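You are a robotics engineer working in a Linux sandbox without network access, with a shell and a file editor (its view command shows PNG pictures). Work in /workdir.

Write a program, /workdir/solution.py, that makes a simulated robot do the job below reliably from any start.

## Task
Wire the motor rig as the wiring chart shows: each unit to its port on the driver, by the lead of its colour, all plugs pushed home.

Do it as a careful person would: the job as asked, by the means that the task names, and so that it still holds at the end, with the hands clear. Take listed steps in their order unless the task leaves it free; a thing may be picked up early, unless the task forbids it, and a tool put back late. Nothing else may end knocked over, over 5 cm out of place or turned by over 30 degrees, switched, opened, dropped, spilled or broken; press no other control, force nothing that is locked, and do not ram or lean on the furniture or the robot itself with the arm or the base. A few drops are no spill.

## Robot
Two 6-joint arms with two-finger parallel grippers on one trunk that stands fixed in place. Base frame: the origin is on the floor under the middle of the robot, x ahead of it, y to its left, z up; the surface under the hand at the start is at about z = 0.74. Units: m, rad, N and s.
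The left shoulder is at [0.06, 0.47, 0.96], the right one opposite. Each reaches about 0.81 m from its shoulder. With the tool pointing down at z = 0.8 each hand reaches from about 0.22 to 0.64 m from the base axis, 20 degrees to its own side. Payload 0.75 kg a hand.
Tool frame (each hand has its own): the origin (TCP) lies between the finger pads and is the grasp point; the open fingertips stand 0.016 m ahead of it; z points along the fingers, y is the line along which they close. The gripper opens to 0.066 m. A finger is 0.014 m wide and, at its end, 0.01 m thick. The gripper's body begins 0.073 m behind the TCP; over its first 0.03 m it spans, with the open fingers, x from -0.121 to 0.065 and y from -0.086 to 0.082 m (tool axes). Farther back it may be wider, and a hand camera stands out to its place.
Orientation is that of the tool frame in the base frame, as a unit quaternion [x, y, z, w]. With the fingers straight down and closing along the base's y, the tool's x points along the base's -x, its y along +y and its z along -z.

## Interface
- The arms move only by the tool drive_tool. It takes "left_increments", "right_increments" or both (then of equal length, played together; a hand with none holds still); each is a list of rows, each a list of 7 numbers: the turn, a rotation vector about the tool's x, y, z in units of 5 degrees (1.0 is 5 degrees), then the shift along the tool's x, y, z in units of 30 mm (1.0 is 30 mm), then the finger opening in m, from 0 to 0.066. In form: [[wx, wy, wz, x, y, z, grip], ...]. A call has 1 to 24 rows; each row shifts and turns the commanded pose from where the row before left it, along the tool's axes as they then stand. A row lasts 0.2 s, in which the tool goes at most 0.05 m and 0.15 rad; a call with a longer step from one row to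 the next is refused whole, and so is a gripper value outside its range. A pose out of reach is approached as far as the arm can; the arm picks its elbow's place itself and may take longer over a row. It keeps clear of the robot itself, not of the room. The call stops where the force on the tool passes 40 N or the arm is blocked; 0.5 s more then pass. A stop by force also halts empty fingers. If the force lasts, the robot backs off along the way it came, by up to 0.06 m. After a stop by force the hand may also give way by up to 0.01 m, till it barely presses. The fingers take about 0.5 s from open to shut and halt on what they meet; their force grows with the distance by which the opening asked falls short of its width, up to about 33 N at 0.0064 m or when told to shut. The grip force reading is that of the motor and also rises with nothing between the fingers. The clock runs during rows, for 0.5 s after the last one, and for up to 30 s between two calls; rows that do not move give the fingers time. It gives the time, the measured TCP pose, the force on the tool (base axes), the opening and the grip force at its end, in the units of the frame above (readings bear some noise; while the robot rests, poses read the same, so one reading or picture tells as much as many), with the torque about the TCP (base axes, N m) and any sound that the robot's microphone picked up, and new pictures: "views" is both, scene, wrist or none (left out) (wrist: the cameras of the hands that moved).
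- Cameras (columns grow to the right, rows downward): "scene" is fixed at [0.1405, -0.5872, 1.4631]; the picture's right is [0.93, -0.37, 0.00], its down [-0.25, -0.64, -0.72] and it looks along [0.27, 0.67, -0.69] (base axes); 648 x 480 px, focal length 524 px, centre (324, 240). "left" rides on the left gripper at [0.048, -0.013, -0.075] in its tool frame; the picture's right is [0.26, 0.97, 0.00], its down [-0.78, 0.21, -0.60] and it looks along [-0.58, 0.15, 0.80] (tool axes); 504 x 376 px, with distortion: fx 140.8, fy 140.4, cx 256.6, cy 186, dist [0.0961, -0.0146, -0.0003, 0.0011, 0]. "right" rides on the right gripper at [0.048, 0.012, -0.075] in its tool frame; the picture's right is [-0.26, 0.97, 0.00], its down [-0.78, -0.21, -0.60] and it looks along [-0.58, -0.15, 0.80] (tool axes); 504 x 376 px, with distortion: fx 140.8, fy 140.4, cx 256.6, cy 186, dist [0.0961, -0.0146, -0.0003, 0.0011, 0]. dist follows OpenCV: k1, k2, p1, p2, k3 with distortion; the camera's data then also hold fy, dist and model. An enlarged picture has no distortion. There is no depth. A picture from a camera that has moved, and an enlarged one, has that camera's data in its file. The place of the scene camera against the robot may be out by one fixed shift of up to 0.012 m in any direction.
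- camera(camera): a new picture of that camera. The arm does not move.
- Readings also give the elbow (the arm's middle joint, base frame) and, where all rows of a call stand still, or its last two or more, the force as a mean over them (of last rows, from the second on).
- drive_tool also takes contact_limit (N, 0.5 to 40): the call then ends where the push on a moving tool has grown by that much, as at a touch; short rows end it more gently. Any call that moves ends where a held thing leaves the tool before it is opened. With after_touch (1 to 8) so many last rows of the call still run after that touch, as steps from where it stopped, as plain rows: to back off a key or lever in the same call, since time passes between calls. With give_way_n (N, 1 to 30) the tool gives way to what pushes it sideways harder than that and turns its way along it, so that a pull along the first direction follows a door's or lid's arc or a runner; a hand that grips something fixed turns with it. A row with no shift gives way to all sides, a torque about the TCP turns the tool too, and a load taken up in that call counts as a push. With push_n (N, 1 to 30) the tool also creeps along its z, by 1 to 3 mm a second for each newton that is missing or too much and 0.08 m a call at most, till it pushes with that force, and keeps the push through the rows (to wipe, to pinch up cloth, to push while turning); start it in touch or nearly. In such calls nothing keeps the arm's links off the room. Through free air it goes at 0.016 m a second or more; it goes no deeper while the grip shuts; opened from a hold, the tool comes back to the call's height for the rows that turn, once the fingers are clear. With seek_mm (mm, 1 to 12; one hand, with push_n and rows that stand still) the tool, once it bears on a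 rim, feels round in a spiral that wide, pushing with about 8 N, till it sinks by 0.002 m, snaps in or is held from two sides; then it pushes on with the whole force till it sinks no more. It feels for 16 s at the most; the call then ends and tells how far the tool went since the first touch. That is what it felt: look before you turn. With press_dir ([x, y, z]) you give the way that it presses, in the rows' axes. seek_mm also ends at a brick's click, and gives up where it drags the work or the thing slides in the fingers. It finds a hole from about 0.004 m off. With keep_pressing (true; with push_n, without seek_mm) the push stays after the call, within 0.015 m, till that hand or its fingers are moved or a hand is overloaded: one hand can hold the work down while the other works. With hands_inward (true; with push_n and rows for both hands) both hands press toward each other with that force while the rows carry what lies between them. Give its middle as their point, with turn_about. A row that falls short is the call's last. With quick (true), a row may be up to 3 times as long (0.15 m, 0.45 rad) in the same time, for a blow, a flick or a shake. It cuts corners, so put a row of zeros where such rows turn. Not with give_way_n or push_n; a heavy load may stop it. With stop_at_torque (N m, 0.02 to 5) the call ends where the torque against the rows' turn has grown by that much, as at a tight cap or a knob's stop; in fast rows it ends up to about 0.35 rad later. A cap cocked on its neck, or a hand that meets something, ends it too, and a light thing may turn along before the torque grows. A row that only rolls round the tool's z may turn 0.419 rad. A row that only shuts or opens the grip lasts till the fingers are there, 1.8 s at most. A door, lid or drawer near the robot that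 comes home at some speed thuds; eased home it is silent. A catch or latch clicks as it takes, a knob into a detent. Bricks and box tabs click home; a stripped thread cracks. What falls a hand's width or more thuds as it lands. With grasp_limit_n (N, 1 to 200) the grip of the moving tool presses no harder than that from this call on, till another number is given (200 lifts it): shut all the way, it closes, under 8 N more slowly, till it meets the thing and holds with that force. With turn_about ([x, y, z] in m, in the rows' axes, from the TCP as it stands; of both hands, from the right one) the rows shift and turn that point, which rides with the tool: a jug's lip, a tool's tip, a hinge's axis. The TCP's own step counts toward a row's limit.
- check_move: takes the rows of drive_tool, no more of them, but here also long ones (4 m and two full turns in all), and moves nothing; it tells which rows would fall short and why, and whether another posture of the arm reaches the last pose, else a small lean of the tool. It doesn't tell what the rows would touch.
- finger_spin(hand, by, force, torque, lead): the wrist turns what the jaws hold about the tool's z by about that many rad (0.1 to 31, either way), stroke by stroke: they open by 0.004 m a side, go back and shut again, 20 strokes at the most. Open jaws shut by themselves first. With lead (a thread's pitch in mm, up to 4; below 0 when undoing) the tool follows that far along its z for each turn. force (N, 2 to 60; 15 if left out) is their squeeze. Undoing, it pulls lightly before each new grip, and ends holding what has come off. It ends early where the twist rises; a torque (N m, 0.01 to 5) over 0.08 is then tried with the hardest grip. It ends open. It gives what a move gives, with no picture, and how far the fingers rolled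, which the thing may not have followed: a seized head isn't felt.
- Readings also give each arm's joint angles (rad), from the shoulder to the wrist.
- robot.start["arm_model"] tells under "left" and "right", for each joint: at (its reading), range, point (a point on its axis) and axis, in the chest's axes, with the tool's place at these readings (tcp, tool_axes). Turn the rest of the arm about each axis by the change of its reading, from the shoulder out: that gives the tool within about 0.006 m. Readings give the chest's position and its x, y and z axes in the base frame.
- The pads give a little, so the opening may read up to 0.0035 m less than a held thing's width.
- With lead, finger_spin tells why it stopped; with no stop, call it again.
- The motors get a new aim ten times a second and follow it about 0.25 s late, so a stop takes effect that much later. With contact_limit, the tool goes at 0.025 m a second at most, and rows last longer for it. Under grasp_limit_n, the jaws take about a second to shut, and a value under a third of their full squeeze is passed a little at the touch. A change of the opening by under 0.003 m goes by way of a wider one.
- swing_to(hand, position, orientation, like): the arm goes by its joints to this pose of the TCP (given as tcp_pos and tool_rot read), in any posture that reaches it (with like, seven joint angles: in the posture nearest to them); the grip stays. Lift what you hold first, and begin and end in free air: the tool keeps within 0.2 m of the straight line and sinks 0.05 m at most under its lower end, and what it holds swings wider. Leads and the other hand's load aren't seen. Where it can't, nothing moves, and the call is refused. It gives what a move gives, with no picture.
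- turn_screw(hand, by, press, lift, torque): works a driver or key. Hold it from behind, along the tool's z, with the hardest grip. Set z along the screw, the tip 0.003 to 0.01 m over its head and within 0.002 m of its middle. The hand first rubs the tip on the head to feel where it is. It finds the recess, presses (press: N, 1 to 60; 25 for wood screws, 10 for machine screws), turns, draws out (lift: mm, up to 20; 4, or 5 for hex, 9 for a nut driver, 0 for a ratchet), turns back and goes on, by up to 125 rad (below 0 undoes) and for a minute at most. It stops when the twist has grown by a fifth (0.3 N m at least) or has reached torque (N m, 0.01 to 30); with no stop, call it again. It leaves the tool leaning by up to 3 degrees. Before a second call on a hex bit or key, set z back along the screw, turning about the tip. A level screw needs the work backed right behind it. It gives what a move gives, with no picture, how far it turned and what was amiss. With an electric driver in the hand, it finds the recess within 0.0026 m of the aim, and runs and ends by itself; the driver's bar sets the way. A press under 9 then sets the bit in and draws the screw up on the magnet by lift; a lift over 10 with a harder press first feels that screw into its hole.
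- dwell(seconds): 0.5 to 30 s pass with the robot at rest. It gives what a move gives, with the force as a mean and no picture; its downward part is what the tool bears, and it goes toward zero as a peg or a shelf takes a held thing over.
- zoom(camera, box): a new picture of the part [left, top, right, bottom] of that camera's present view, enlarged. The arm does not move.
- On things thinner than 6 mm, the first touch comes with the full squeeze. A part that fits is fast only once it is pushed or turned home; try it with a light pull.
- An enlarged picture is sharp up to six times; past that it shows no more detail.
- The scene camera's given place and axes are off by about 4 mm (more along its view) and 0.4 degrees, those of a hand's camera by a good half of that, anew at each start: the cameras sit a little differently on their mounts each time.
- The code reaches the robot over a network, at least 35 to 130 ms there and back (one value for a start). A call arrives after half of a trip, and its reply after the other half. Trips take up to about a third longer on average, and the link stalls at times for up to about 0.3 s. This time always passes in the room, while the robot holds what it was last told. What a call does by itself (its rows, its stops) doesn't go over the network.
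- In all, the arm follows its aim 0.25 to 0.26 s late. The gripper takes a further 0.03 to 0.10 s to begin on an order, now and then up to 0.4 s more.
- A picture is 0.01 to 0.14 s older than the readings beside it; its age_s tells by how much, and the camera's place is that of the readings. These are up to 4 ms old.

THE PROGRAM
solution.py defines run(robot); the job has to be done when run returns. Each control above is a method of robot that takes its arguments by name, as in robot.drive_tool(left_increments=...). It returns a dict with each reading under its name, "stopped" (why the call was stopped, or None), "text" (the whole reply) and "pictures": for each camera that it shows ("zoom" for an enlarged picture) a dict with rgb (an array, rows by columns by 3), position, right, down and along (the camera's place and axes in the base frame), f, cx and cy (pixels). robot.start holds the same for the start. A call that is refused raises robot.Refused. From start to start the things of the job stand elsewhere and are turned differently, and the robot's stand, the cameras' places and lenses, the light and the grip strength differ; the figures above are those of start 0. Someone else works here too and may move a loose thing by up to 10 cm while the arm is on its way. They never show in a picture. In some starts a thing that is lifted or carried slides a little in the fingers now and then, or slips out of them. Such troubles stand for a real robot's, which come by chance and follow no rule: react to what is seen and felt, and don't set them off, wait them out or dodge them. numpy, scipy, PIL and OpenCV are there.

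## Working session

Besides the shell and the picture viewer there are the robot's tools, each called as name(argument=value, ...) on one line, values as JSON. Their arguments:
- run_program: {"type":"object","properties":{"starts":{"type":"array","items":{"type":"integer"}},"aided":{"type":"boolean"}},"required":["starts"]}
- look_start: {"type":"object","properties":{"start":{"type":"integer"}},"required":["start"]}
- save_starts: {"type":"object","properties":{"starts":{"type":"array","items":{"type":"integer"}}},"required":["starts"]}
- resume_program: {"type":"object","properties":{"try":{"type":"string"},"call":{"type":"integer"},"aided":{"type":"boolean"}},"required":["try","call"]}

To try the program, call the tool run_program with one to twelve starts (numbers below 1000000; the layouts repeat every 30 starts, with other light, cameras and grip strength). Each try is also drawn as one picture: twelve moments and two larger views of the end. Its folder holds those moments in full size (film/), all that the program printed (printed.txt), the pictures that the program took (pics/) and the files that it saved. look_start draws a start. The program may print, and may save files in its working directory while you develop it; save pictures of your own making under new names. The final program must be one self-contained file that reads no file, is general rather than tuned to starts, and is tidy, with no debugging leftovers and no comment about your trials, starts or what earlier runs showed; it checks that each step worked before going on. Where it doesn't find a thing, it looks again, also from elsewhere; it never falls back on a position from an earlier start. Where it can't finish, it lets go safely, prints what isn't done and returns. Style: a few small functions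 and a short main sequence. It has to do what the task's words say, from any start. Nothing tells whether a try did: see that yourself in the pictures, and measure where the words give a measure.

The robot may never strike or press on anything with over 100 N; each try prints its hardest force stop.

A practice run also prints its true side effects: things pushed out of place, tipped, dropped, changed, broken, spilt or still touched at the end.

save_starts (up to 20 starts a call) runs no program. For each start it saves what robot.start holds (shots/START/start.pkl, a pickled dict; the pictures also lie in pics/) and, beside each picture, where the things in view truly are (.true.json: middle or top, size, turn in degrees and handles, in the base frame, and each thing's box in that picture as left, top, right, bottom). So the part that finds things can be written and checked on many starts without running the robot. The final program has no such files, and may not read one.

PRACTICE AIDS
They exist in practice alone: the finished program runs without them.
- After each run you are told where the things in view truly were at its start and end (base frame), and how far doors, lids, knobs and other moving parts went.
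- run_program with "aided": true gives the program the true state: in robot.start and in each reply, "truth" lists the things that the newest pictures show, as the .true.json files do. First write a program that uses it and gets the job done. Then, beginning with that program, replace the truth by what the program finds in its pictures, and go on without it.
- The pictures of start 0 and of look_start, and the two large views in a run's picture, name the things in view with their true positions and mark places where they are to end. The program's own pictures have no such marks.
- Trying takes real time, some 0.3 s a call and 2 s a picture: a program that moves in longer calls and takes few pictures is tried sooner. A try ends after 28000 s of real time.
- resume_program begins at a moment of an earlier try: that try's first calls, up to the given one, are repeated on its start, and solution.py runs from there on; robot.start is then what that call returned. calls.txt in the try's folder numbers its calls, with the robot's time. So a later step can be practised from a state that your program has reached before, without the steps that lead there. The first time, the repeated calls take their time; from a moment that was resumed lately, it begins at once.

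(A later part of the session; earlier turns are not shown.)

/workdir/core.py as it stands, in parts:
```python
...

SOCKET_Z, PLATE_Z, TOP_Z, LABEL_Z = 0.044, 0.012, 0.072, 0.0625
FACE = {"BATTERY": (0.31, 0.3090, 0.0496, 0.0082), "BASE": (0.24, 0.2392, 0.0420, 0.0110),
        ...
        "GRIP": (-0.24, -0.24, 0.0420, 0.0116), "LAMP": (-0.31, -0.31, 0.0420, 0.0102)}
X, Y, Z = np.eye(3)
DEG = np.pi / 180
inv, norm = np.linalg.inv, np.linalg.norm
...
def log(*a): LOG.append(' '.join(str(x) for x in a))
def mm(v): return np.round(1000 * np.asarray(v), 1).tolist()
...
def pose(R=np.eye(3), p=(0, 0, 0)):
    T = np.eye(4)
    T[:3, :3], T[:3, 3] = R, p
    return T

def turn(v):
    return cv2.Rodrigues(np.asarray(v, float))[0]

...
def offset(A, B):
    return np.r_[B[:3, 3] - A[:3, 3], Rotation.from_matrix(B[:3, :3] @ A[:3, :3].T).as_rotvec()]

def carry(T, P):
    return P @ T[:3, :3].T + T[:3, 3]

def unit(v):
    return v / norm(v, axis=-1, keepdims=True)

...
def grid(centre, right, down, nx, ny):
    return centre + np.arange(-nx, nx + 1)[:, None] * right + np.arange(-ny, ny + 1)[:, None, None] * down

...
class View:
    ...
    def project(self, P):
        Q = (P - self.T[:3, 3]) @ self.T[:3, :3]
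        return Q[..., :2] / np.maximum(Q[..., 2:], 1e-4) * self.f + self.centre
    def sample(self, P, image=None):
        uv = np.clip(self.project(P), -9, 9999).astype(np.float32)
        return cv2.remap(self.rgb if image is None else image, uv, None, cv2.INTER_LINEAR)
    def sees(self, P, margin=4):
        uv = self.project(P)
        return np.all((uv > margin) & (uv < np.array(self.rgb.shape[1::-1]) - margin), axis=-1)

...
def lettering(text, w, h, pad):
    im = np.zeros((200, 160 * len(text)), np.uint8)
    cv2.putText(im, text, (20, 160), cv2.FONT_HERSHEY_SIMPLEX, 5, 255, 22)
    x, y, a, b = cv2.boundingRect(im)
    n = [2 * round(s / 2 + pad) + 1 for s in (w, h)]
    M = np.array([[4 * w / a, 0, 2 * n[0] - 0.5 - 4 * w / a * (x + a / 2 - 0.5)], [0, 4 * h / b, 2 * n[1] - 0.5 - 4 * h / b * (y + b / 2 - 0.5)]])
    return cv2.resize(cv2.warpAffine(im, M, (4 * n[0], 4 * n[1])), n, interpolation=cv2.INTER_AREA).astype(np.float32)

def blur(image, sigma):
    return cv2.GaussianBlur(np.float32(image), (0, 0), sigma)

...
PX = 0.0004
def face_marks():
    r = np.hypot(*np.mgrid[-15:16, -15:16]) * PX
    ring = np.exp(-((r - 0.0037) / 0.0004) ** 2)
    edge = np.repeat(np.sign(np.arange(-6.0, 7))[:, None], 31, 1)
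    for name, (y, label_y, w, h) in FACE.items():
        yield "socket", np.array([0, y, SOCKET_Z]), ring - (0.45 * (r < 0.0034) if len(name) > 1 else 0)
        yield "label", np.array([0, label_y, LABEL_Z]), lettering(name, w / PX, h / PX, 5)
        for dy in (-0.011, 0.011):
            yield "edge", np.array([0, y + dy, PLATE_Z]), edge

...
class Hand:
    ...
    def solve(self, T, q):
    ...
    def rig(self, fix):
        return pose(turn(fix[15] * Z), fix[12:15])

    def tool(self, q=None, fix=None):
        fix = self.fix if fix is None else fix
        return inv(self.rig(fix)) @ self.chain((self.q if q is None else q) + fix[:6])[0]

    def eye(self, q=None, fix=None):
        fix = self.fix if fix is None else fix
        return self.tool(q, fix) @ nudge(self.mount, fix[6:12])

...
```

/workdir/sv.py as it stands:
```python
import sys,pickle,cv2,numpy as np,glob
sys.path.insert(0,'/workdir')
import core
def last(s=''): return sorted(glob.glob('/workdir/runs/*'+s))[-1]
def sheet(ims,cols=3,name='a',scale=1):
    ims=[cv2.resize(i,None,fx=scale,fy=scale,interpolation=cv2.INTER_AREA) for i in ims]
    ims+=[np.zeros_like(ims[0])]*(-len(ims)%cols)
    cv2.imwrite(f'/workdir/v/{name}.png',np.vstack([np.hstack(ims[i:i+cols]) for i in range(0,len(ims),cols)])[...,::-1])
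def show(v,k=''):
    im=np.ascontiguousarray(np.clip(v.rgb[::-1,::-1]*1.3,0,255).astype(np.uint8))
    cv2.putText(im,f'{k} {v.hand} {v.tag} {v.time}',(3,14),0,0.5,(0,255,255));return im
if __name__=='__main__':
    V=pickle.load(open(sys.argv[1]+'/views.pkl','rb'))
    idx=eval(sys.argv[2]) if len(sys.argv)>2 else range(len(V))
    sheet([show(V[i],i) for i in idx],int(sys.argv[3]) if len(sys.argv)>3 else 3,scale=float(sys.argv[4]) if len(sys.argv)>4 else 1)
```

View /workdir/start0/pics/000_scene.png

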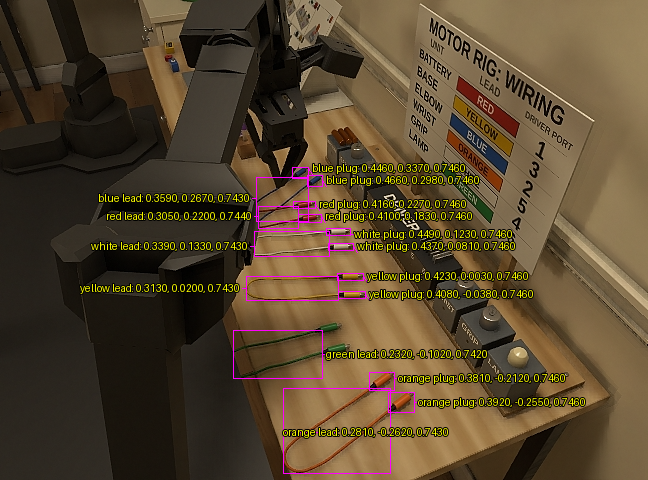

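```bash
cd /workdir && ls shots/0 shots/0/pics && python3 -c "
import json,glob
for f in sorted(glob.glob('shots/0/pics/*true.json'))[:1]:
    d=json.load(open(f)); print(json.dumps(d)[:3000])
"; python3 sv.py runs/010_start0 "[0,1,2,3,4,15,16,21,22]" 3 0.8; tail -5 runs/010_start0/log.txt
```

```text
shots/0:
pics
start.pkl

shots/0/pics:
000_left.json
000_left.png
000_left.true.json
000_right.json
000_right.png
000_right.true.json
000_scene.json
000_scene.png
000_scene.true.json
{"time_s": 0.0, "things": [{"name": "red lead", "centre": [0.305, 0.22, 0.744], "corners": [[0.232, 0.213, 0.742], [0.389, 0.186, 0.746], [0.394, 0.229, 0.746], [0.236, 0.246, 0.743]], "top_z": 0.746, "box": [234, 39, 282, 130]}, {"name": "red plug", "centre": [0.416, 0.227, 0.746], "size": [0.012, 0.012, 0.048], "yaw": -97.0, "tilt": 90, "foot_top_z": [0.739, 0.753], "box": [244, 130, 252, 147]}, {"name": "red plug", "centre": [0.41, 0.183, 0.746], "size": [0.012, 0.012, 0.048], "yaw": -98.0, "tilt": 90, "foot_top_z": [0.74, 0.752], "box": [228, 122, 237, 140]}, {"name": "yellow lead", "centre": [0.313, 0.02, 0.743], "corners": [[0.24, 0.033, 0.742], [0.387, -0.031, 0.746], [0.402, 0.011, 0.746], [0.251, 0.06, 0.742]], "top_z": 0.746, "box": [133, -4, 189, 104]}, {"name": "yellow plug", "centre": [0.423, 0.003, 0.746], "size": [0.012, 0.012, 0.048], "yaw": -110.0, "tilt": 90, "foot_top_z": [0.74, 0.752], "box": [153, 101, 163, 119]}, {"name": "yellow plug", "centre": [0.408, -0.038, 0.746], "size": [0.012, 0.012, 0.048], "yaw": -110.0, "tilt": 90, "foot_top_z": [0.74, 0.752], "box": [131, 85, 143, 106]}, {"name": "blue lead", "centre": [0.359, 0.267, 0.743], "corners": [[0.29, 0.248, 0.742], [0.302, 0.218, 0.742], [0.447, 0.288, 0.746], [0.427, 0.327, 0.746]], "top_z": 0.746, "box": [255, 82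, 281, 155]}, {"name": "blue plug", "centre": [0.446, 0.337, 0.746], "size": [0.012, 0.012, 0.048], "yaw": -63.0, "tilt": 90, "foot_top_z": [0.74, 0.752], "box": [278, 152, 283, 168]}, {"name": "blue plug", "centre": [0.466, 0.298, 0.746], "size": [0.012, 0.012, 0.048], "yaw": -63.0, "tilt": 90, "foot_top_z": [0.74, 0.752], "box": [263, 155, 268, 169]}, {"name": "orange lead", "centre": [0.281, -0.262, 0.743], "corners": [[0.207, -0.264, 0.742], [0.214, -0.292, 0.742], [0.371, -0.26, 0.746], [0.36, -0.218, 0.746]], "top_z": 0.746, "box": [-9, -12, 20, 25]}, {"name": "orange plug", "centre": [0.381, -0.212, 0.746], "size": [0.012, 0.012, 0.048], "yaw": -75.0, "tilt": 90, "foot_top_z": [0.74, 0.752], "box": [17, 24, 41, 59]}, {"name": "orange plug", "centre": [0.392, -0.255, 0.746], "size": [0.012, 0.012, 0.048], "yaw": -75.0, "tilt": 90, "foot_top_z": [0.74, 0.752], "box": [-8, 23, 17, 57]}, {"name": "white lead", "centre": [0.339, 0.133, 0.743], "corners": [[0.269, 0.134, 0.742], [0.416, 0.087, 0.746], [0.428, 0.129, 0.746], [0.276, 0.165, 0.742]], "top_z": 0.746, "box": [192, 48, 239, 132]}, {"name": "white plug", "centre": [0.449, 0.123, 0.746], "size": [0.012, 0.012, 0.048], "yaw": -106.0, "tilt": 90, "foot_top_z": [0.74, 0.752], "box": [203, 130, 213, 145]}, {"name": "white plug", "centre": [0.437, 0.081, 0.746], "size": [0.012, 0.012, 0.048], "yaw": -106.0, "tilt": 90, "foot_top_z": [0.74, 0.752], "box": [188, 119, 197, 137]}, {"name": "green lead", "centre": [0.232, -0.102, 0.742], "corners": [[0.163, -0.114, 0.74], [0.317, -0.132, 0.746], [0.321, -0.089, 0.746], [0.165, -0.083, 0.74]], "top_z": 0.746, "box": [60, -13, 97, 29]}]}
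  step [-19.9, -99.7, 20.9] left [1.3, -0.4, 2.2] [-0.51, 0.02, 0.03] short [-4.1, -4.2, -1.8, 5.5, -3.8, -4.8] [1, 1, -1, 1, 1, -1] sag [-2.8, -9.5, -0.6, -1.9, -3.6, 0.9] F [-2.8, 5.6, 0.5]
  register [6, 4, 3] 13 7.0 moved tool [0.1, 0.1, 0.3] [-0.02, -0.05, 0.02] chi 0.5
  register [3, 1, 6] 10 5.0 moved tool [0.0, -0.0, -0.0] [0.0, 0.0, -0.0] chi 0.1
[ 0.5138435   0.0121011   0.740461   -0.00973391] [-0.1, 0.07, 0.41, 2.56, -0.98, 2.26] [-0.3, 0.1, 0.9] [0.25, 0.13, -0.03]
  step [-68.8, 279.6, 131.9] left [0.4, -1.9, -3.9] [0.53, 0.9, -0.32] short [9.4, 16.4, -0.9, -3.4, 2.5, 4.1] [-1, -1, -1, 1, 1, -1] sag [2.8, -3.5, -1.2, -4.0, -2.1, 3.3] F [-2.0, -0.7, -3.6]
```

View /workdir/v/a.png

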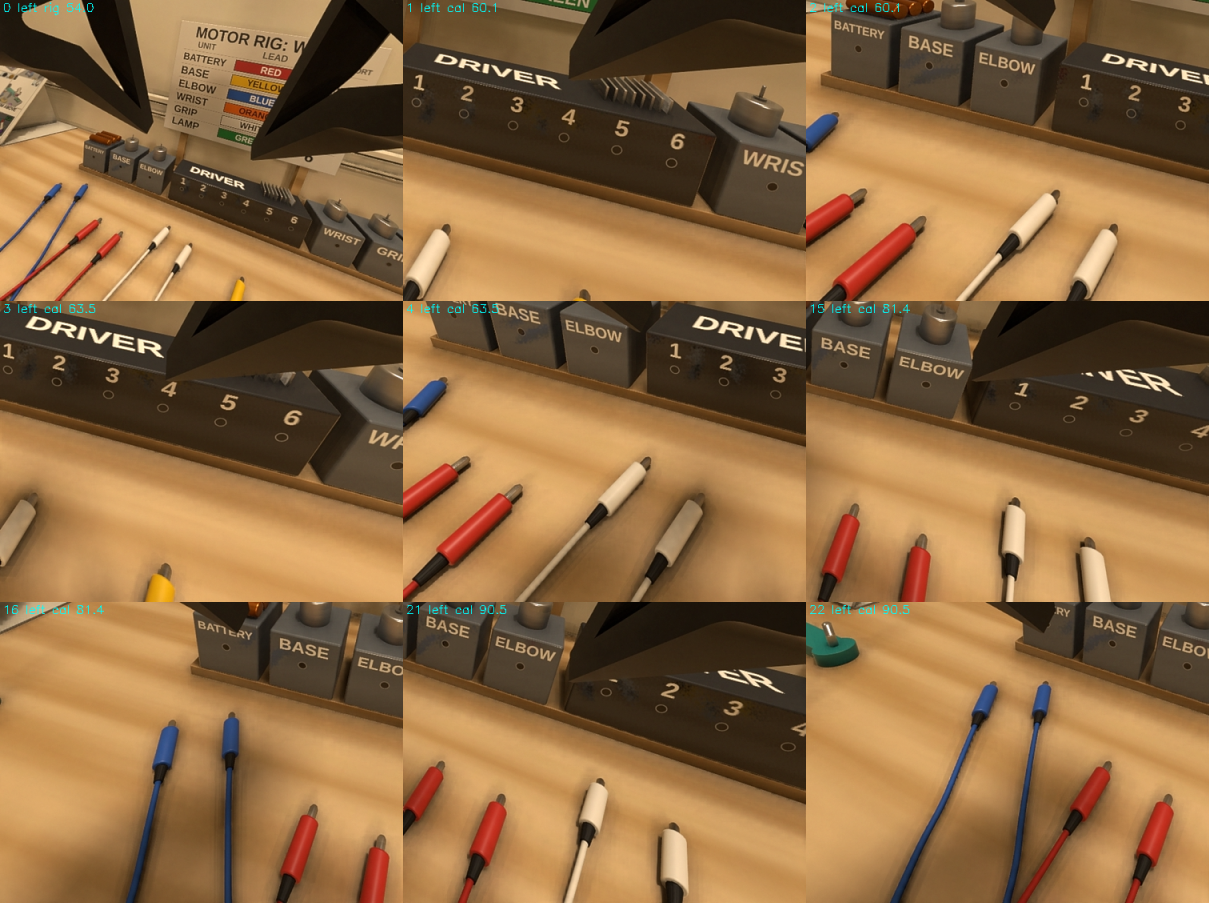

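```bash
cd /workdir && python3 -c "
import pickle,core,numpy as np
V=pickle.load(open('runs/009_start0/views.pkl','rb'))
for i,v in enumerate(V): print(i,v.tag,v.hand,round(v.f),v.opening,core.mm(v.tool[:3,3]))
"; python3 sv.py runs/009_start0 "range(len(V)-9,len(V))" 3 0.9
```

```text
0 rig right 189 0.066 [-167.2, -88.1, 250.5]
1  right 236 0.066 [-70.2, -49.7, 100.4]
2  right 236 0.066 [-71.0, -250.0, 121.2]
3 hover right 236 0.0299 [-136.4, -228.0, 80.2]
4 hover right 586 0.0299 [-136.5, -228.0, 80.1]
5 hover right 601 0.0299 [-133.5, -228.9, 39.7]
6 down right 502 0.0297 [-126.7, -223.2, 31.4]
7 shut right 502 0.0107 [-127.1, -223.5, 31.3]
8 up right 502 0.0107 [-132.8, -226.0, 104.4]
9 view right 265 0.0107 [-37.0, -167.4, 98.0]
10 view right 502 0.0107 [-37.0, -167.5, 98.0]
11 level right 265 0.0107 [-39.9, -169.9, 56.4]
12 level right 502 0.0107 [-39.8, -169.9, 56.4]
```

View /workdir/v/a.png

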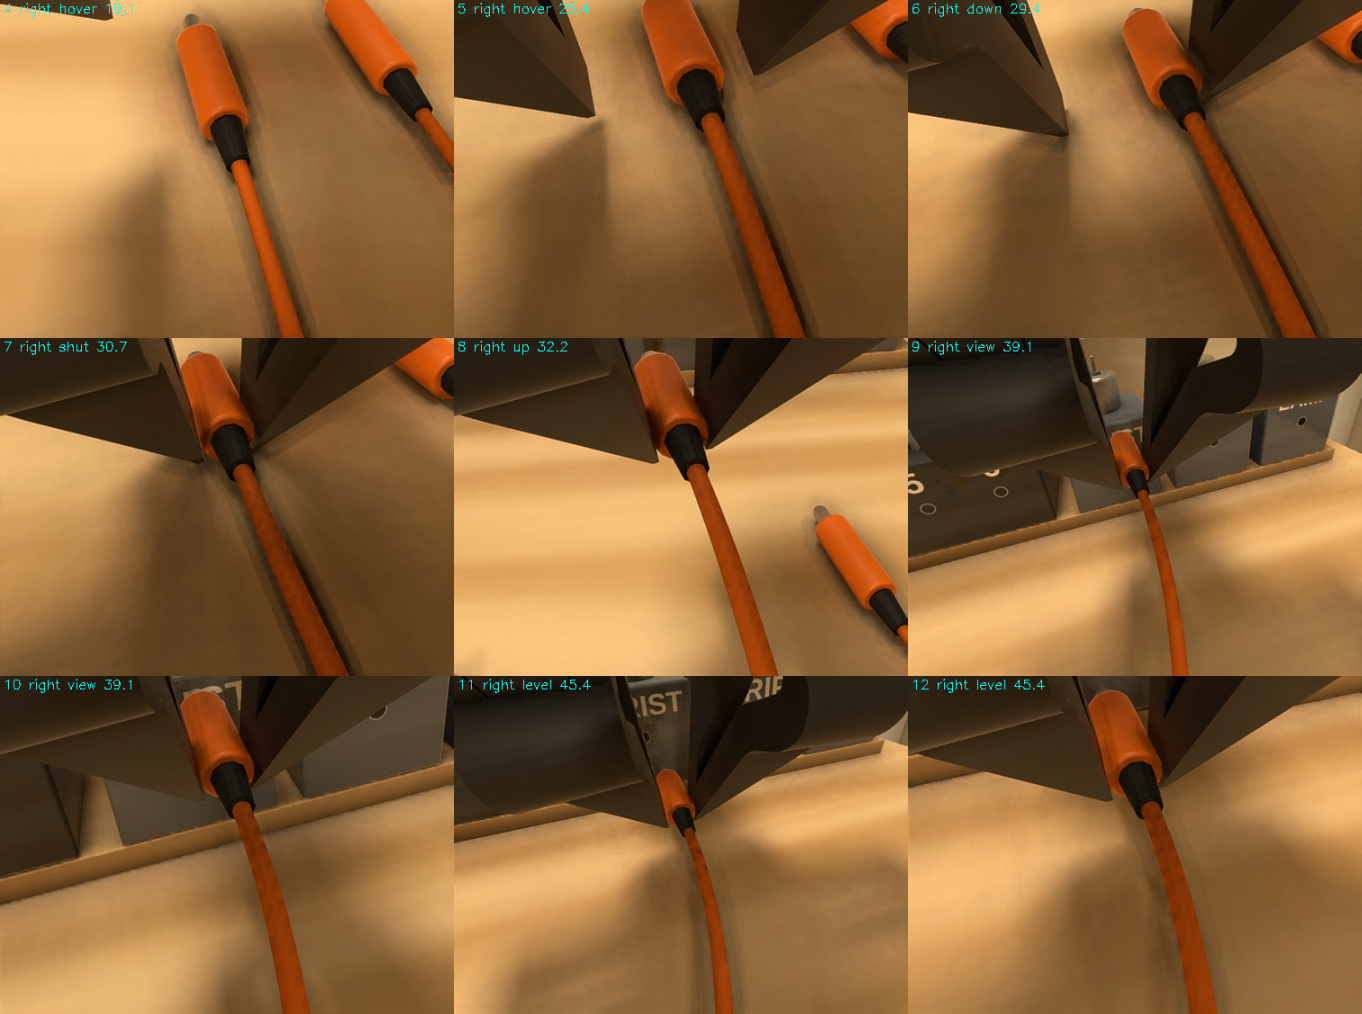

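```bash
cd /workdir && python3 -c "
import cv2,numpy as np
ims=[cv2.resize(cv2.imread(f'shots/{i}/pics/000_scene.png'),(270,200),interpolation=cv2.INTER_AREA) for i in range(30)]
for i,im in enumerate(ims): cv2.putText(im,str(i),(3,14),0,0.5,(0,255,255))
cv2.imwrite('v/a.png',np.vstack([np.hstack(ims[i:i+6]) for i in range(0,30,6)]))
"
```

```text
(no output)
```

View /workdir/v/a.png

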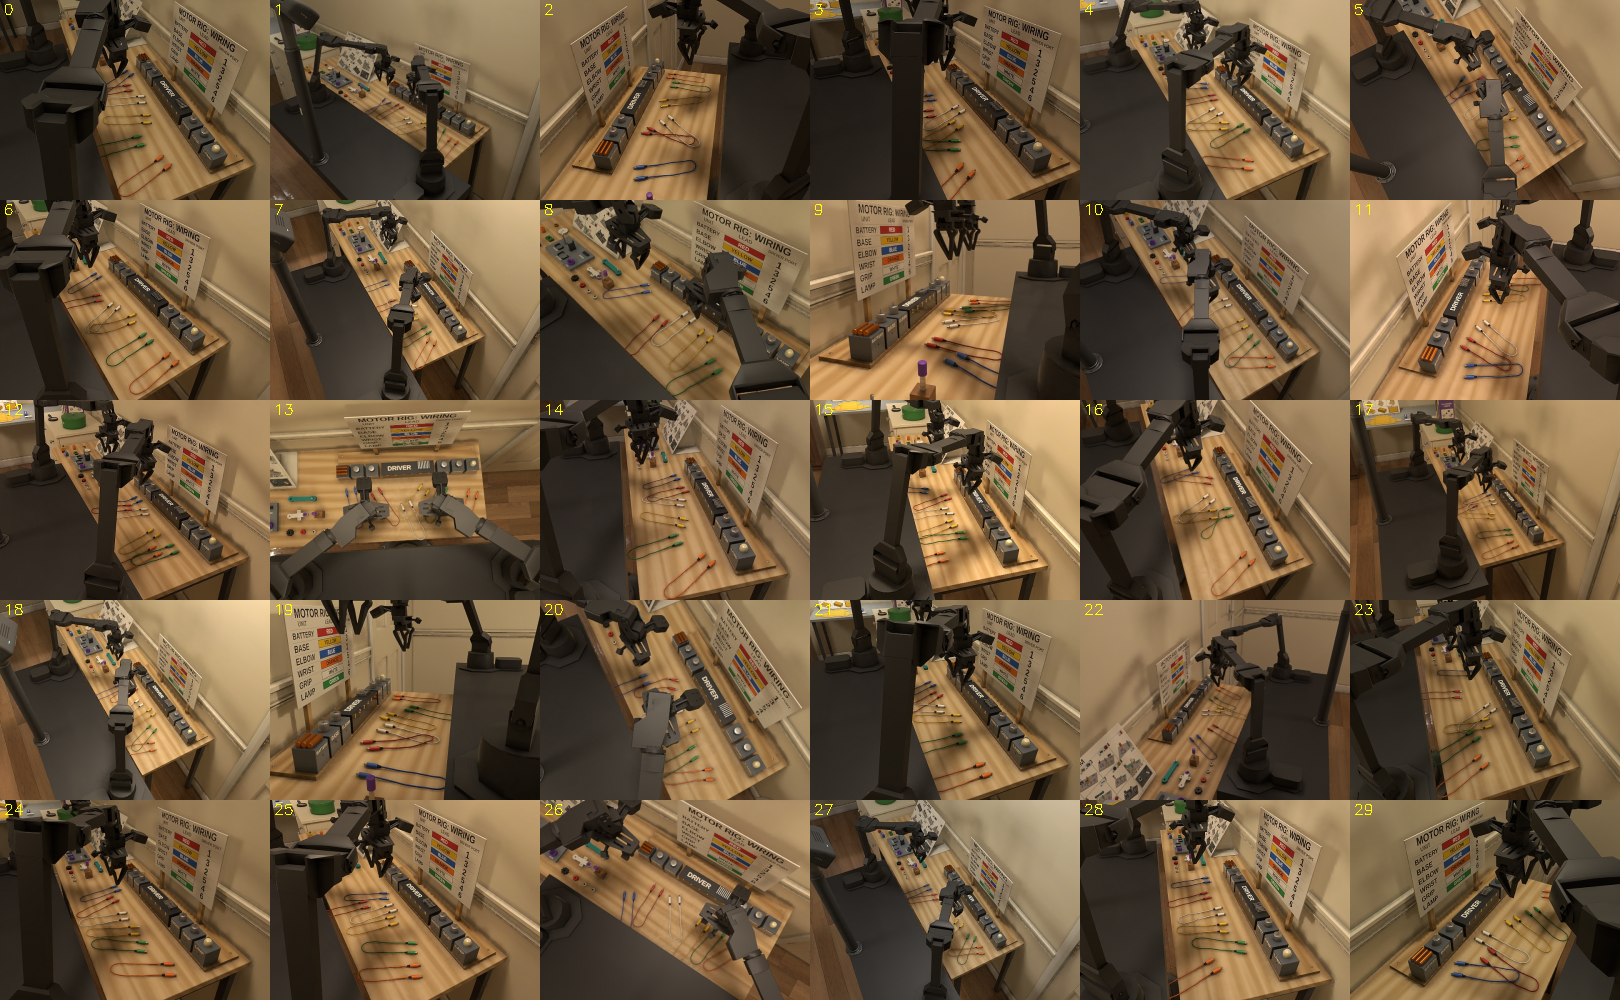

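```bash
cd /workdir && cat > t_col.py <<'EOF'
import pickle,json,cv2,numpy as np,core
from core import *
import sv
rows=[]
for s in range(30):
    st=pickle.load(open(f'shots/{s}/start.pkl','rb'))
    for cam in('left','right','scene'):
        im=st['pictures'][cam]['rgb'].astype(np.float32)+6
        tr=json.load(open(f'shots/{s}/pics/000_{cam}.true.json'))['things']
        for t in tr:
            if not t['name'].endswith('plug'): continue
            l,tp,r,b=t['box'];cx,cy=(l+r)//2,(tp+b)//2
            if not(20<cx<im.shape[1]-20 and 20<cy<im.shape[0]-20) or max(r-l,b-tp)<22: continue
            ch=np.log(im[...,[0,2]]/im[...,1:2]);ch=np.dstack([ch,np.log(im[...,1])])
            tab=np.median(ch[cy-20:cy+21,cx-20:cx+21].reshape(-1,3),0)
            w=ch[cy-3:cy+4,cx-3:cx+4].reshape(-1,3)-tab
            k=np.argsort(-norm(w[:,:2],axis=1))[:15]
            rows.append((t['name'].split()[0],*np.median(w[k],0),*tab))
for c in 'red orange yellow white green blue'.split():
    a=np.array([r[1:] for r in rows if r[0]==c])
    print(c,len(a),np.round(np.percentile(a[:,:3],[10,50,90],axis=0).T,2).tolist())
a=np.array([r[4:] for r in rows]);print(np.round(np.percentile(a,[5,50,95],axis=0).T,2).tolist())
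EOF
python3 t_col.py; cat runs/010_start0/printed.txt | head -3; ls runs/010_start0 runs/010_start0/film | head -30
```

```text
runs/010_start0:
calls.txt
film
film.png
log.txt
pics
printed.txt
solution.py
start.pkl
views.pkl

runs/010_start0/film:
00_0s.png
01_6s.png
02_18s.png
03_24s.png
04_36s.png
05_42s.png
06_60s.png
07_66s.png
08_79s.png
09_84s.png
10_98s.png
11_98s.pngTraceback (most recent call last):
  File "/workdir/t_col.py", line 12, in <module>
    l,tp,r,b=t['box'];cx,cy=(l+r)//2,(tp+b)//2
             ~^^^^^^^
KeyError: 'box'
```

```bash
cd /workdir && sed -i "s/if not t\['name'\].endswith('plug'): continue/if not t['name'].endswith('plug') or 'box' not in t: continue/" t_col.py && python3 t_col.py
```

```text
red 88 [[0.74, 0.9, 1.04], [-0.2, 0.03, 0.1], [-1.52, -1.06, -0.85]]
orange 57 [[0.47, 0.53, 0.6], [-1.06, -0.77, -0.49], [-0.87, -0.56, -0.4]]
yellow 81 [[0.04, 0.07, 0.14], [-1.61, -1.19, -0.81], [-0.53, -0.1, 0.12]]
white 69 [[-0.16, -0.14, -0.13], [0.22, 0.24, 0.27], [0.31, 0.37, 0.45]]Traceback (most recent call last):
  File "/workdir/t_col.py", line 21, in <module>
    print(c,len(a),np.round(np.percentile(a[:,:3],[10,50,90],axis=0).T,2).tolist())
                                          ~^^^^^^
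IndexError: too many indices for array: array is 1-dimensional, but 2 were indexed
```

```bash
cd /workdir && python3 - <<'EOF'
import json,collections
c=collections.Counter()
for s in range(30):
    for cam in('left','right','scene'):
        for t in json.load(open(f'shots/{s}/pics/000_{cam}.true.json'))['things']: c[t['name'],'box' in t]+=1
print(c)
EOF
cat > t_col2.py <<'EOF'
import pickle,json,cv2,numpy as np,core
from core import *
import sv
ims=[]
for s,idx in((0,(4,22,30)),(3,(4,22,30)),(4,(4,22,30))):
    V=pickle.load(open(f'runs/010_start{s}/views.pkl','rb'))
    for i in idx:
        v=V[i];im=blur(v.rgb,1)+6
        P=grid(np.array([-0.13,v.T[1,3],0]),0.004*X,0.004*Y,30,60)
        px=v.sample(P,im)[v.sees(P)]
        px=px[px[:,1]>0.5*np.percentile(px[:,1],80)]
        tab=np.median(px/px.sum(1,keepdims=True),0);print(s,i,tab,len(px))
        c=im/tab;c/=c.mean(2,keepdims=True)
        ims.append(np.clip(128+(c-1)*250,0,255).astype(np.uint8)[::-1,::-1])
sv.sheet(ims,3,scale=0.9)
EOF
python3 t_col2.py
```

```text
Counter({('yellow plug', True): 178, ('red plug', True): 168, ('blue plug', True): 167, ('white plug', True): 147, ('orange plug', True): 145, ('white lead', True): 90, ('red lead', True): 89, ('yellow lead', True): 89, ('green lead', True): 87, ('blue lead', True): 83, ('orange lead', True): 75, ('orange plug', False): 35, ('white plug', False): 33, ('orange lead', False): 15, ('blue plug', False): 13, ('red plug', False): 12, ('blue lead', False): 7, ('green lead', False): 3, ('yellow plug', False): 2, ('red lead', False): 1, ('yellow lead', False): 1})
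0 4 [0.44874668 0.33833286 0.21378735] 1678
0 22 [0.44898054 0.33926943 0.21255167] 2391
0 30 [0.45117837 0.3395709  0.20950931] 1437
3 4 [0.45197174 0.334482   0.21440038] 1764
3 22 [0.45250064 0.33512926 0.21311502] 2471
3 30 [0.475017   0.33031523 0.19488116] 1400
4 4 [0.42665324 0.3415623  0.23228794] 1736
4 22 [0.425524   0.34244323 0.23242164] 2318
4 30 [0.43279052 0.3414423  0.22550258] 1455
```

View /workdir/v/a.png

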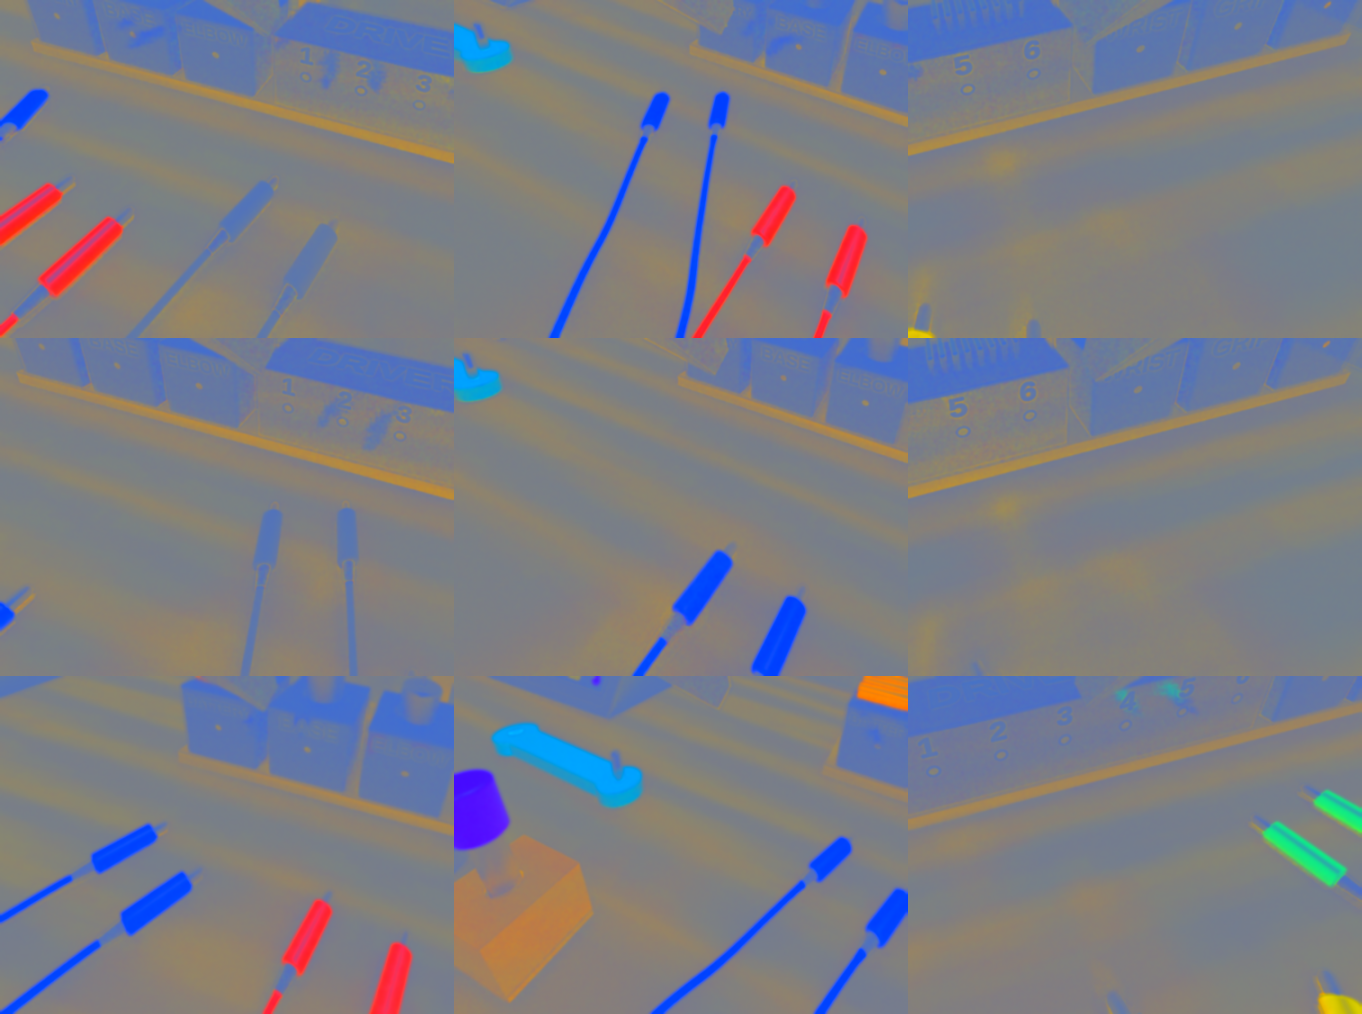

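```bash
cd /workdir && python3 - <<'EOF'
s=open('core.py').read()
a=s.index('SOCKET_Z, PLATE_Z');b=s.index('X, Y, Z = np.eye(3)')
s=s[:a]+'''SOCKET_Z, PLATE_Z, TOP_Z = 0.044, 0.012, 0.072
# socket's y; its label's y, z, width and height
FACE = {"BATTERY": (0.31, 0.3093, 0.0620, 0.0496, 0.0082), "BASE": (0.24, 0.2394, 0.0620, 0.0420, 0.0110),
        "ELBOW": (0.17, 0.1702, 0.0620, 0.0494, 0.0100), "1": (0.10, 0.1000, 0.0620, 0.0040, 0.0130),
        "2": (0.06, 0.0602, 0.0621, 0.0090, 0.0130), "3": (0.02, 0.0203, 0.0616, 0.0090, 0.0130),
        "4": (-0.02, -0.0204, 0.0616, 0.0096, 0.0130), "5": (-0.06, -0.0597, 0.0619, 0.0090, 0.0130),
        "6": (-0.10, -0.0998, 0.0620, 0.0090, 0.0130), "WRIST": (-0.17, -0.1703, 0.0620, 0.0496, 0.0106),
        "GRIP": (-0.24, -0.2402, 0.0620, 0.0420, 0.0116), "LAMP": (-0.31, -0.3107, 0.0620, 0.0420, 0.0102)}
'''+s[b:]
s=s.replace('for name, (y, label_y, w, h) in FACE.items():','for name, (y, label_y, label_z, w, h) in FACE.items():')
s=s.replace('''        yield "label", np.array([0, label_y, LABEL_Z]), lettering(name, w / PX, h / PX, 5)''','''        if name != "1":
            yield "label", np.array([0, label_y, label_z]), lettering(name, w / PX, h / PX, 5)''')
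open('core.py','w').write(s)
EOF
cat > t_top.py <<'EOF'
import pickle,cv2,numpy as np,core,sv
from core import *
V=pickle.load(open('runs/009_start0/views.pkl','rb'))
ims=[cv2.resize(V[4].rgb[::-1,::-1][0:220,150:370],None,fx=3,fy=3,interpolation=cv2.INTER_CUBIC),cv2.resize(V[8].rgb[::-1,::-1][0:220,150:370],None,fx=3,fy=3,interpolation=cv2.INTER_CUBIC)]
V=pickle.load(open('runs/010_start0/views.pkl','rb'))
ims+=[cv2.resize(V[4].rgb[::-1,::-1][156:376,0:220],None,fx=3,fy=3,interpolation=cv2.INTER_CUBIC),cv2.resize(V[4].rgb[::-1,::-1][156:376,200:420],None,fx=3,fy=3,interpolation=cv2.INTER_CUBIC)]
sv.sheet(ims,2,scale=0.8)
EOF
python3 t_top.py
```

```text
(no output)
```

View /workdir/v/a.png

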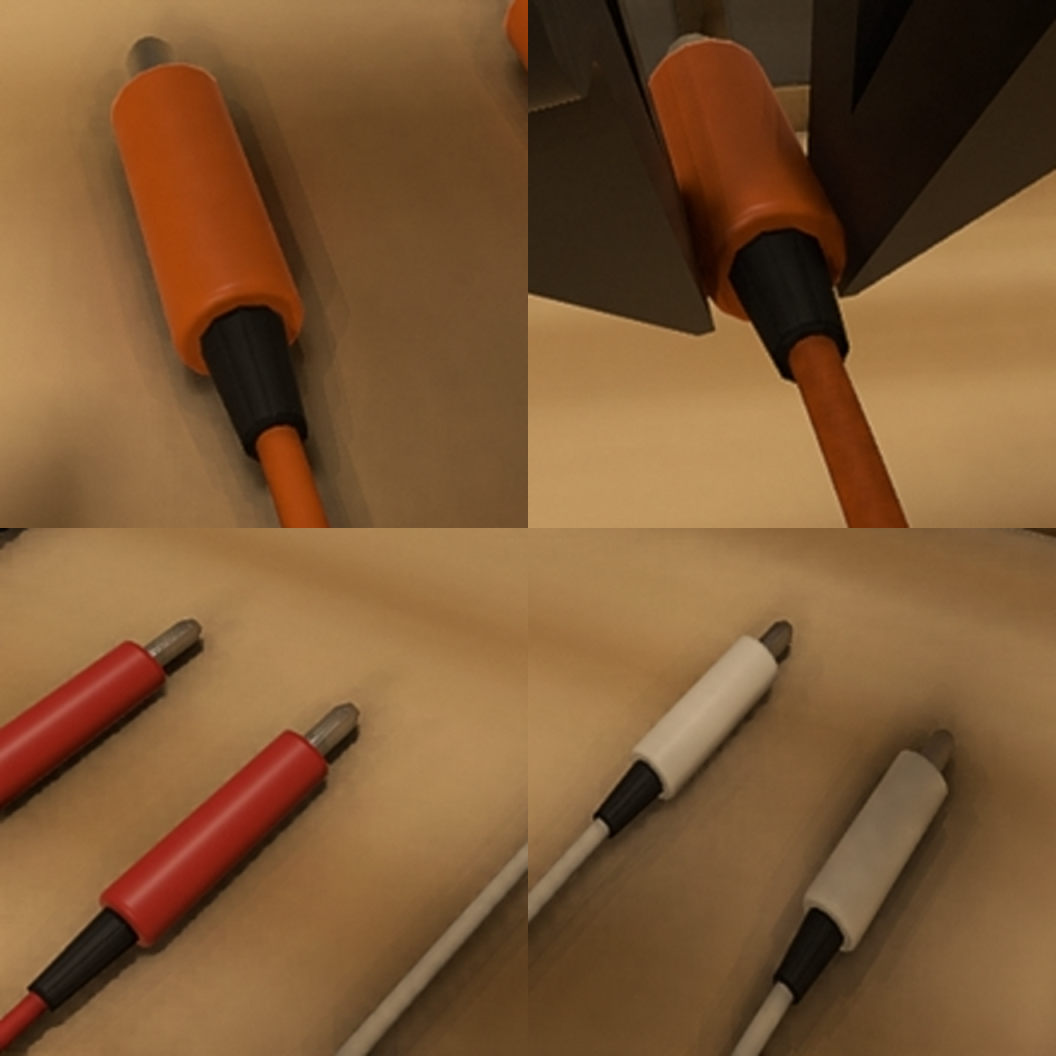

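```bash
cd /workdir && cat > plugs.py <<'EOF'
from core import *

# log(red/green), log(blue/green) against the table's wood
TINTS = {"red": (0.9, 0.0), "orange": (0.53, -0.8), "yellow": (0.07, -1.2), "green": (-1.0, 0.1), "blue": (-1.0, 0.9), "white": (-0.15, 0.25)}
BODY = [(-0.014, 0.0052), (-0.0132, 0.006), (0.0132, 0.006), (0.014, 0.0052)]
RELIEF = [(-0.024, 0.0027), (-0.014, 0.0042)]
PLUG_Z = 0.006

def wood_colour(view):
    P = grid(np.array([-0.13, view.T[1, 3], 0]), 0.004 * X, 0.004 * Y, 30, 60)
    px = view.sample(P, blur(view.rgb, 1) + 6)[view.sees(P)]
    px = px[px[:, 1] > 0.5 * np.percentile(px[:, 1], 80)]
    return np.median(px / px[:, 1:2], 0)

def tint_of(rgb, wood):
    v = (rgb + 6) / wood
    return np.log(v[..., ::2] / v[..., 1:2])

def channel(rgb, wood, colour):
    """A mix of the picture's channels in which this colour outshines wood, fingers and rig."""
    if colour == "white":
        return np.float32(rgb[..., 2])
    v = np.exp(np.insert(TINTS[colour], 1, 0))
    return np.float32(rgb / wood @ (v - v.mean()))

def outline(view, T, profile, count):
    """Points of a turned shape (plug frame) on its outline in the picture, with the outline's normals."""
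    a = np.arange(48) * np.pi / 24
    P = np.vstack([np.c_[np.full(48, s), r * np.cos(a), r * np.sin(a)] for s, r in profile])
    uv = view.project(carry(T, P))
    hull = cv2.convexHull(np.float32(uv), returnPoints=False).ravel()
    loop = np.r_[hull, hull[0]]
    edges = np.diff(uv[loop], axis=0)
    ends = np.r_[0, np.cumsum(norm(edges, axis=1))]
    at = (np.arange(count) + 0.5) * ends[-1] / count
    k = np.searchsorted(ends, at) - 1
    part = ((at - ends[k]) / (ends[k + 1] - ends[k]))[:, None]
    return P[loop[k]] * (1 - part) + P[loop[k + 1]] * part, unit(edges[k][:, ::-1] * [1, -1]), np.float32(uv[hull])

def within(hull, uv):
    return np.array([cv2.pointPolygonTest(hull, (float(u), float(v)), True) for u, v in uv])

def plug_edges(view, T, image, reach, shape=None):
    body, relief = shape or (BODY, RELIEF)
    P, N, hull = outline(view, T, body, 70)
    P2, N2, hull2 = outline(view, T, relief, 36)
    grain = norm(T[:3, 3] - view.T[:3, 3]) / view.f
    if (view.T[:3, 3] - T[:3, 3]) @ T[:3, 0] < -0.014:   # the relief stands in front of the body's back
        keep, keep2 = within(hull2, view.project(carry(T, P))) < -0.0006 / grain, within(hull, view.project(carry(T, P2))) > 0.0008 / grain
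        P, N = np.r_[P[keep], P2[keep2]], np.r_[N[keep], -N2[keep2]]
    uv = view.project(carry(T, P))
    pace = max(0.5, reach / grain / 16)
    steps = np.arange(-int(reach / grain / pace) - 3, int(reach / grain / pace) + 4) * pace
    lines = cv2.remap(image, np.float32(uv[:, None] + steps[:, None] * N[:, None]), None, cv2.INTER_LINEAR, borderMode=cv2.BORDER_REPLICATE)
    fall = np.maximum(lines[:, :-2] - lines[:, 2:], 0)
    k = np.argmax((fall * (1 - 0.6 * (steps[1:-1] / steps[-1]) ** 2))[:, 1:-1], axis=1) + 1
    a, b, c = (fall[np.arange(len(k)), k + d] for d in (-1, 0, 1))
    shift = steps[k + 1] + pace * np.clip(0.5 * (a - c) / np.minimum(a - 2 * b + c, -1e-6), -1, 1)
    strength = np.clip(b / (0.5 * np.percentile(b, 75) + 1e-6), 0, 1) ** 2 * view.sees(carry(T, P), 2)
    return P, N, uv + shift[:, None] * N, strength, grain

def fit_plug(view, T, colour, prior, reaches=(0.004, 0.002, 0.001, 0.0006)):
    """Pulls the plug's outline onto the picture's edges. Gives the pose and the share of the outline that fits."""
    image = blur(channel(view.rgb, view.wood, colour), max(0.7, 0.004 * view.f / 2))
    image = blur(channel(view.rgb, view.wood, colour), np.clip(view.f / 500, 0.7, 1.3))
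    scale = np.array([0.001, 0.001, 0.001, 0, 0.03, 0.03])
    move = lambda T, d: T @ pose(turn([0, d[3], d[4]]), d[:3])
    for reach in reaches:
        P, N, uv, strength, grain = plug_edges(view, T, image, reach)
        sigma = 0.00015 + 0.5 * grain
        def misses(T):
            return np.r_[((view.project(carry(T, P)) - uv) * N).sum(1) * grain / sigma, 3 * np.array(prior(T))]
        for k in range(3):
            miss = misses(T)
            J = np.array([misses(move(T, 1e-6 * e)) - miss for e in np.eye(5)]).T / 1e-6
            trust = np.ones(len(miss))
            trust[:len(P)] = strength / (1 + (miss[:len(P)] * sigma / max(sigma, reach / (2 + 2 * k))) ** 2)
            T = move(T, -np.linalg.solve(J.T @ (J * trust[:, None]) + np.diag([1e5, 1e5, 1e5, 10, 10]), J.T @ (trust * miss)))
    view.fit = view.project(carry(T, P)), uv, strength
    return T, np.mean((np.abs(misses(T)[:len(P)]) < 1.5) * (strength > 0.15))

def lying(T, give=0.0005):
    return [(T[2, 3] - PLUG_Z) / give, T[2, 0] * 0.02 / give]

@lru_cache(None)
def plug_marks(yaw):
    """Masks for a plug seen from above, 1 px to 2 mm: core, left flank, right flank, relief."""
    i, j = np.mgrid[-60:61, -60:61] * 0.5
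    s, t = i * np.cos(yaw) + j * np.sin(yaw), j * np.cos(yaw) - i * np.sin(yaw)
    box = lambda s0, s1, t0, t1: cv2.resize(np.float32((s > s0) & (s < s1) & (t > t0) & (t < t1)), (41, 41), interpolation=cv2.INTER_AREA)
    return [m / m.sum() for m in (box(-12, 0, -4.5, 4.5), box(0, 12, -4.5, 4.5), box(-12, 12, 8, 11), box(-12, 12, -11, -8), box(-23, -18, -2, 2))]

def colour_maps(rgb, wood):
    """How well each pixel of a picture of the table bears each lead's colour, and how dark it is."""
    tint = tint_of(rgb, wood)
    level = (rgb / wood).mean(-1)
    ground = cv2.medianBlur(np.uint8(np.clip(level, 0, 255)), 31) + 1.0
    maps = {}
    for colour, model in TINTS.items():
        along = tint @ model / np.dot(model, model)
        astray = np.abs(tint[..., 0] * model[1] - tint[..., 1] * model[0]) / np.dot(model, model)
        maps[colour] = np.clip(3 * along - 0.9, 0, 1) * np.clip(2 - astray / np.maximum(along, 0.1) / 0.25, 0, 1)
    maps["white"] *= np.clip((level / ground - 0.75) * 4, 0, 1)
    return maps, np.clip((0.65 - level / ground) * 4, 0, 1)

def spot_plugs(view, colours=TINTS):
    """Plugs that lie on the table in this view: (colour, pose, score)."""
    P = grid(np.array([-0.16, view.T[1, 3], PLUG_Z]), 0.0015 * Y, 0.0015 * X, 170, 104)
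    seen = view.sees(P) & (norm(P - view.T[:3, 3], axis=-1) < 3 * view.T[2, 3])
    maps, dark = colour_maps(np.float32(view.sample(P, blur(view.rgb, 0.7))), view.wood)
    found = []
    for colour in colours:
        m = np.float32(maps[colour] * seen)
        core = cv2.blur(m, (6, 6))
        spots = []
        for j, i in np.argwhere(core[20:-20, 20:-20] > 0.5):
            pass
        best, angle = np.zeros_like(m), np.zeros_like(m)
        if core.max() < 0.5:
            continue
        for yaw in np.arange(0, 360, 10) * DEG:
            *body, relief = plug_marks(yaw)
            back, front, left, right = (cv2.filter2D(m, -1, k, borderType=cv2.BORDER_CONSTANT) for k in body)
            score = np.minimum(back, front) - 0.4 * (left + right) + 0.5 * cv2.filter2D(np.float32(dark * seen - m), -1, relief) * (np.minimum(back, front) > 0.4)
            angle[score > best] = yaw
            best = np.maximum(best, score)
        for _ in range(4):
            j, i = np.unravel_index(best.argmax(), best.shape)
            if best[j, i] < 0.7:
                break
            found.append((colour, pose(turn(angle[j, i] * Z), P[j, i]), best[j, i]))
            c, s = np.cos(angle[j, i]), np.sin(angle[j, i])
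            cv2.line(best, (int(i - 10 * s), int(j - 10 * c)), (int(i + 10 * s), int(j + 10 * c)), 0, 9)
    return found
EOF
cat > t_plug.py <<'EOF'
import pickle,sys,time,sv
from plugs import *
def draw(v,T,im,col=(0,255,0)):
    for prof in(BODY,RELIEF):
        h=outline(v,T,prof,10)[2]
        cv2.polylines(im,[np.int32(h*16)],True,col,1,cv2.LINE_AA,4)
if __name__=='__main__':
  ims=[];obs=[]
  for s in (0,3,4):
    V=pickle.load(open(f'runs/010_start{s}/views.pkl','rb'))
    for k,v in enumerate(V):
        v.wood=wood_colour(v);t=time.time()
        F=spot_plugs(v);im=v.rgb.copy();t=time.time()-t
        for c,T0,sc in F:
            T,q=fit_plug(v,T0,c,lying)
            draw(v,T,im,(0,255,0) if q>0.6 else (255,0,255))
            core_px=v.sample(carry(T,grid(np.zeros(3),0.002*X,0.001*Y,5,3)));tint=np.median(tint_of(np.float32(core_px),v.wood).reshape(-1,2),0)
            obs.append((s,k,c,T,sc,q,tint,offset(T0,T)))
        v.im=im
        if k in(0,2,4,16,22,25,27,47): ims.append(im[::-1,::-1])
  print(t)
  pickle.dump(obs,open('obs_plug.pkl','wb'))
  sv.sheet(ims,6,scale=0.6)
  for c in TINTS:
    a=np.array([[o[4],o[5],*o[6]] for o in obs if o[2]==c]);print(c,len(a),np.round(np.percentile(a,[0,10,50,90,100],axis=0).T,2).tolist())
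EOF
python3 t_plug.py
```

```text
5.038316011428833
red 39 [[0.77, 0.8, 1.07, 1.44, 1.48], [0.14, 0.28, 0.66, 0.99, 1.0], [0.02, 0.06, 0.89, 0.94, 0.96], [-0.04, 0.0, 0.15, 0.17, 0.18]]
orange 11 [[0.77, 0.8, 1.01, 1.16, 1.45], [0.28, 0.41, 0.5, 0.93, 1.0], [0.01, 0.04, 0.49, 0.55, 0.55], [-0.74, -0.71, -0.45, -0.04, 0.01]]
yellow 17 [[0.7, 0.85, 1.33, 1.5, 1.5], [0.36, 0.41, 0.64, 0.98, 0.99], [-0.01, 0.03, 0.04, 0.05, 0.05], [-1.32, -1.26, -1.12, -0.37, 0.0]]
green 13 [[0.7, 0.74, 0.87, 0.94, 1.09], [0.25, 0.29, 0.38, 0.62, 0.69], [-1.21, -1.18, -0.99, -0.88, -0.88], [-0.29, -0.27, 0.25, 0.28, 0.3]]
blue 43 [[0.75, 0.92, 1.32, 1.43, 1.47], [0.48, 0.63, 0.92, 0.99, 1.0], [-0.68, -0.65, -0.58, -0.52, -0.48], [0.82, 0.84, 0.87, 0.92, 0.94]]
white 104 [[0.7, 0.75, 1.12, 1.5, 1.5], [0.21, 0.37, 0.83, 0.97, 1.0], [-0.68, -0.58, -0.14, -0.11, 0.01], [-0.01, 0.19, 0.25, 0.88, 0.93]]
```

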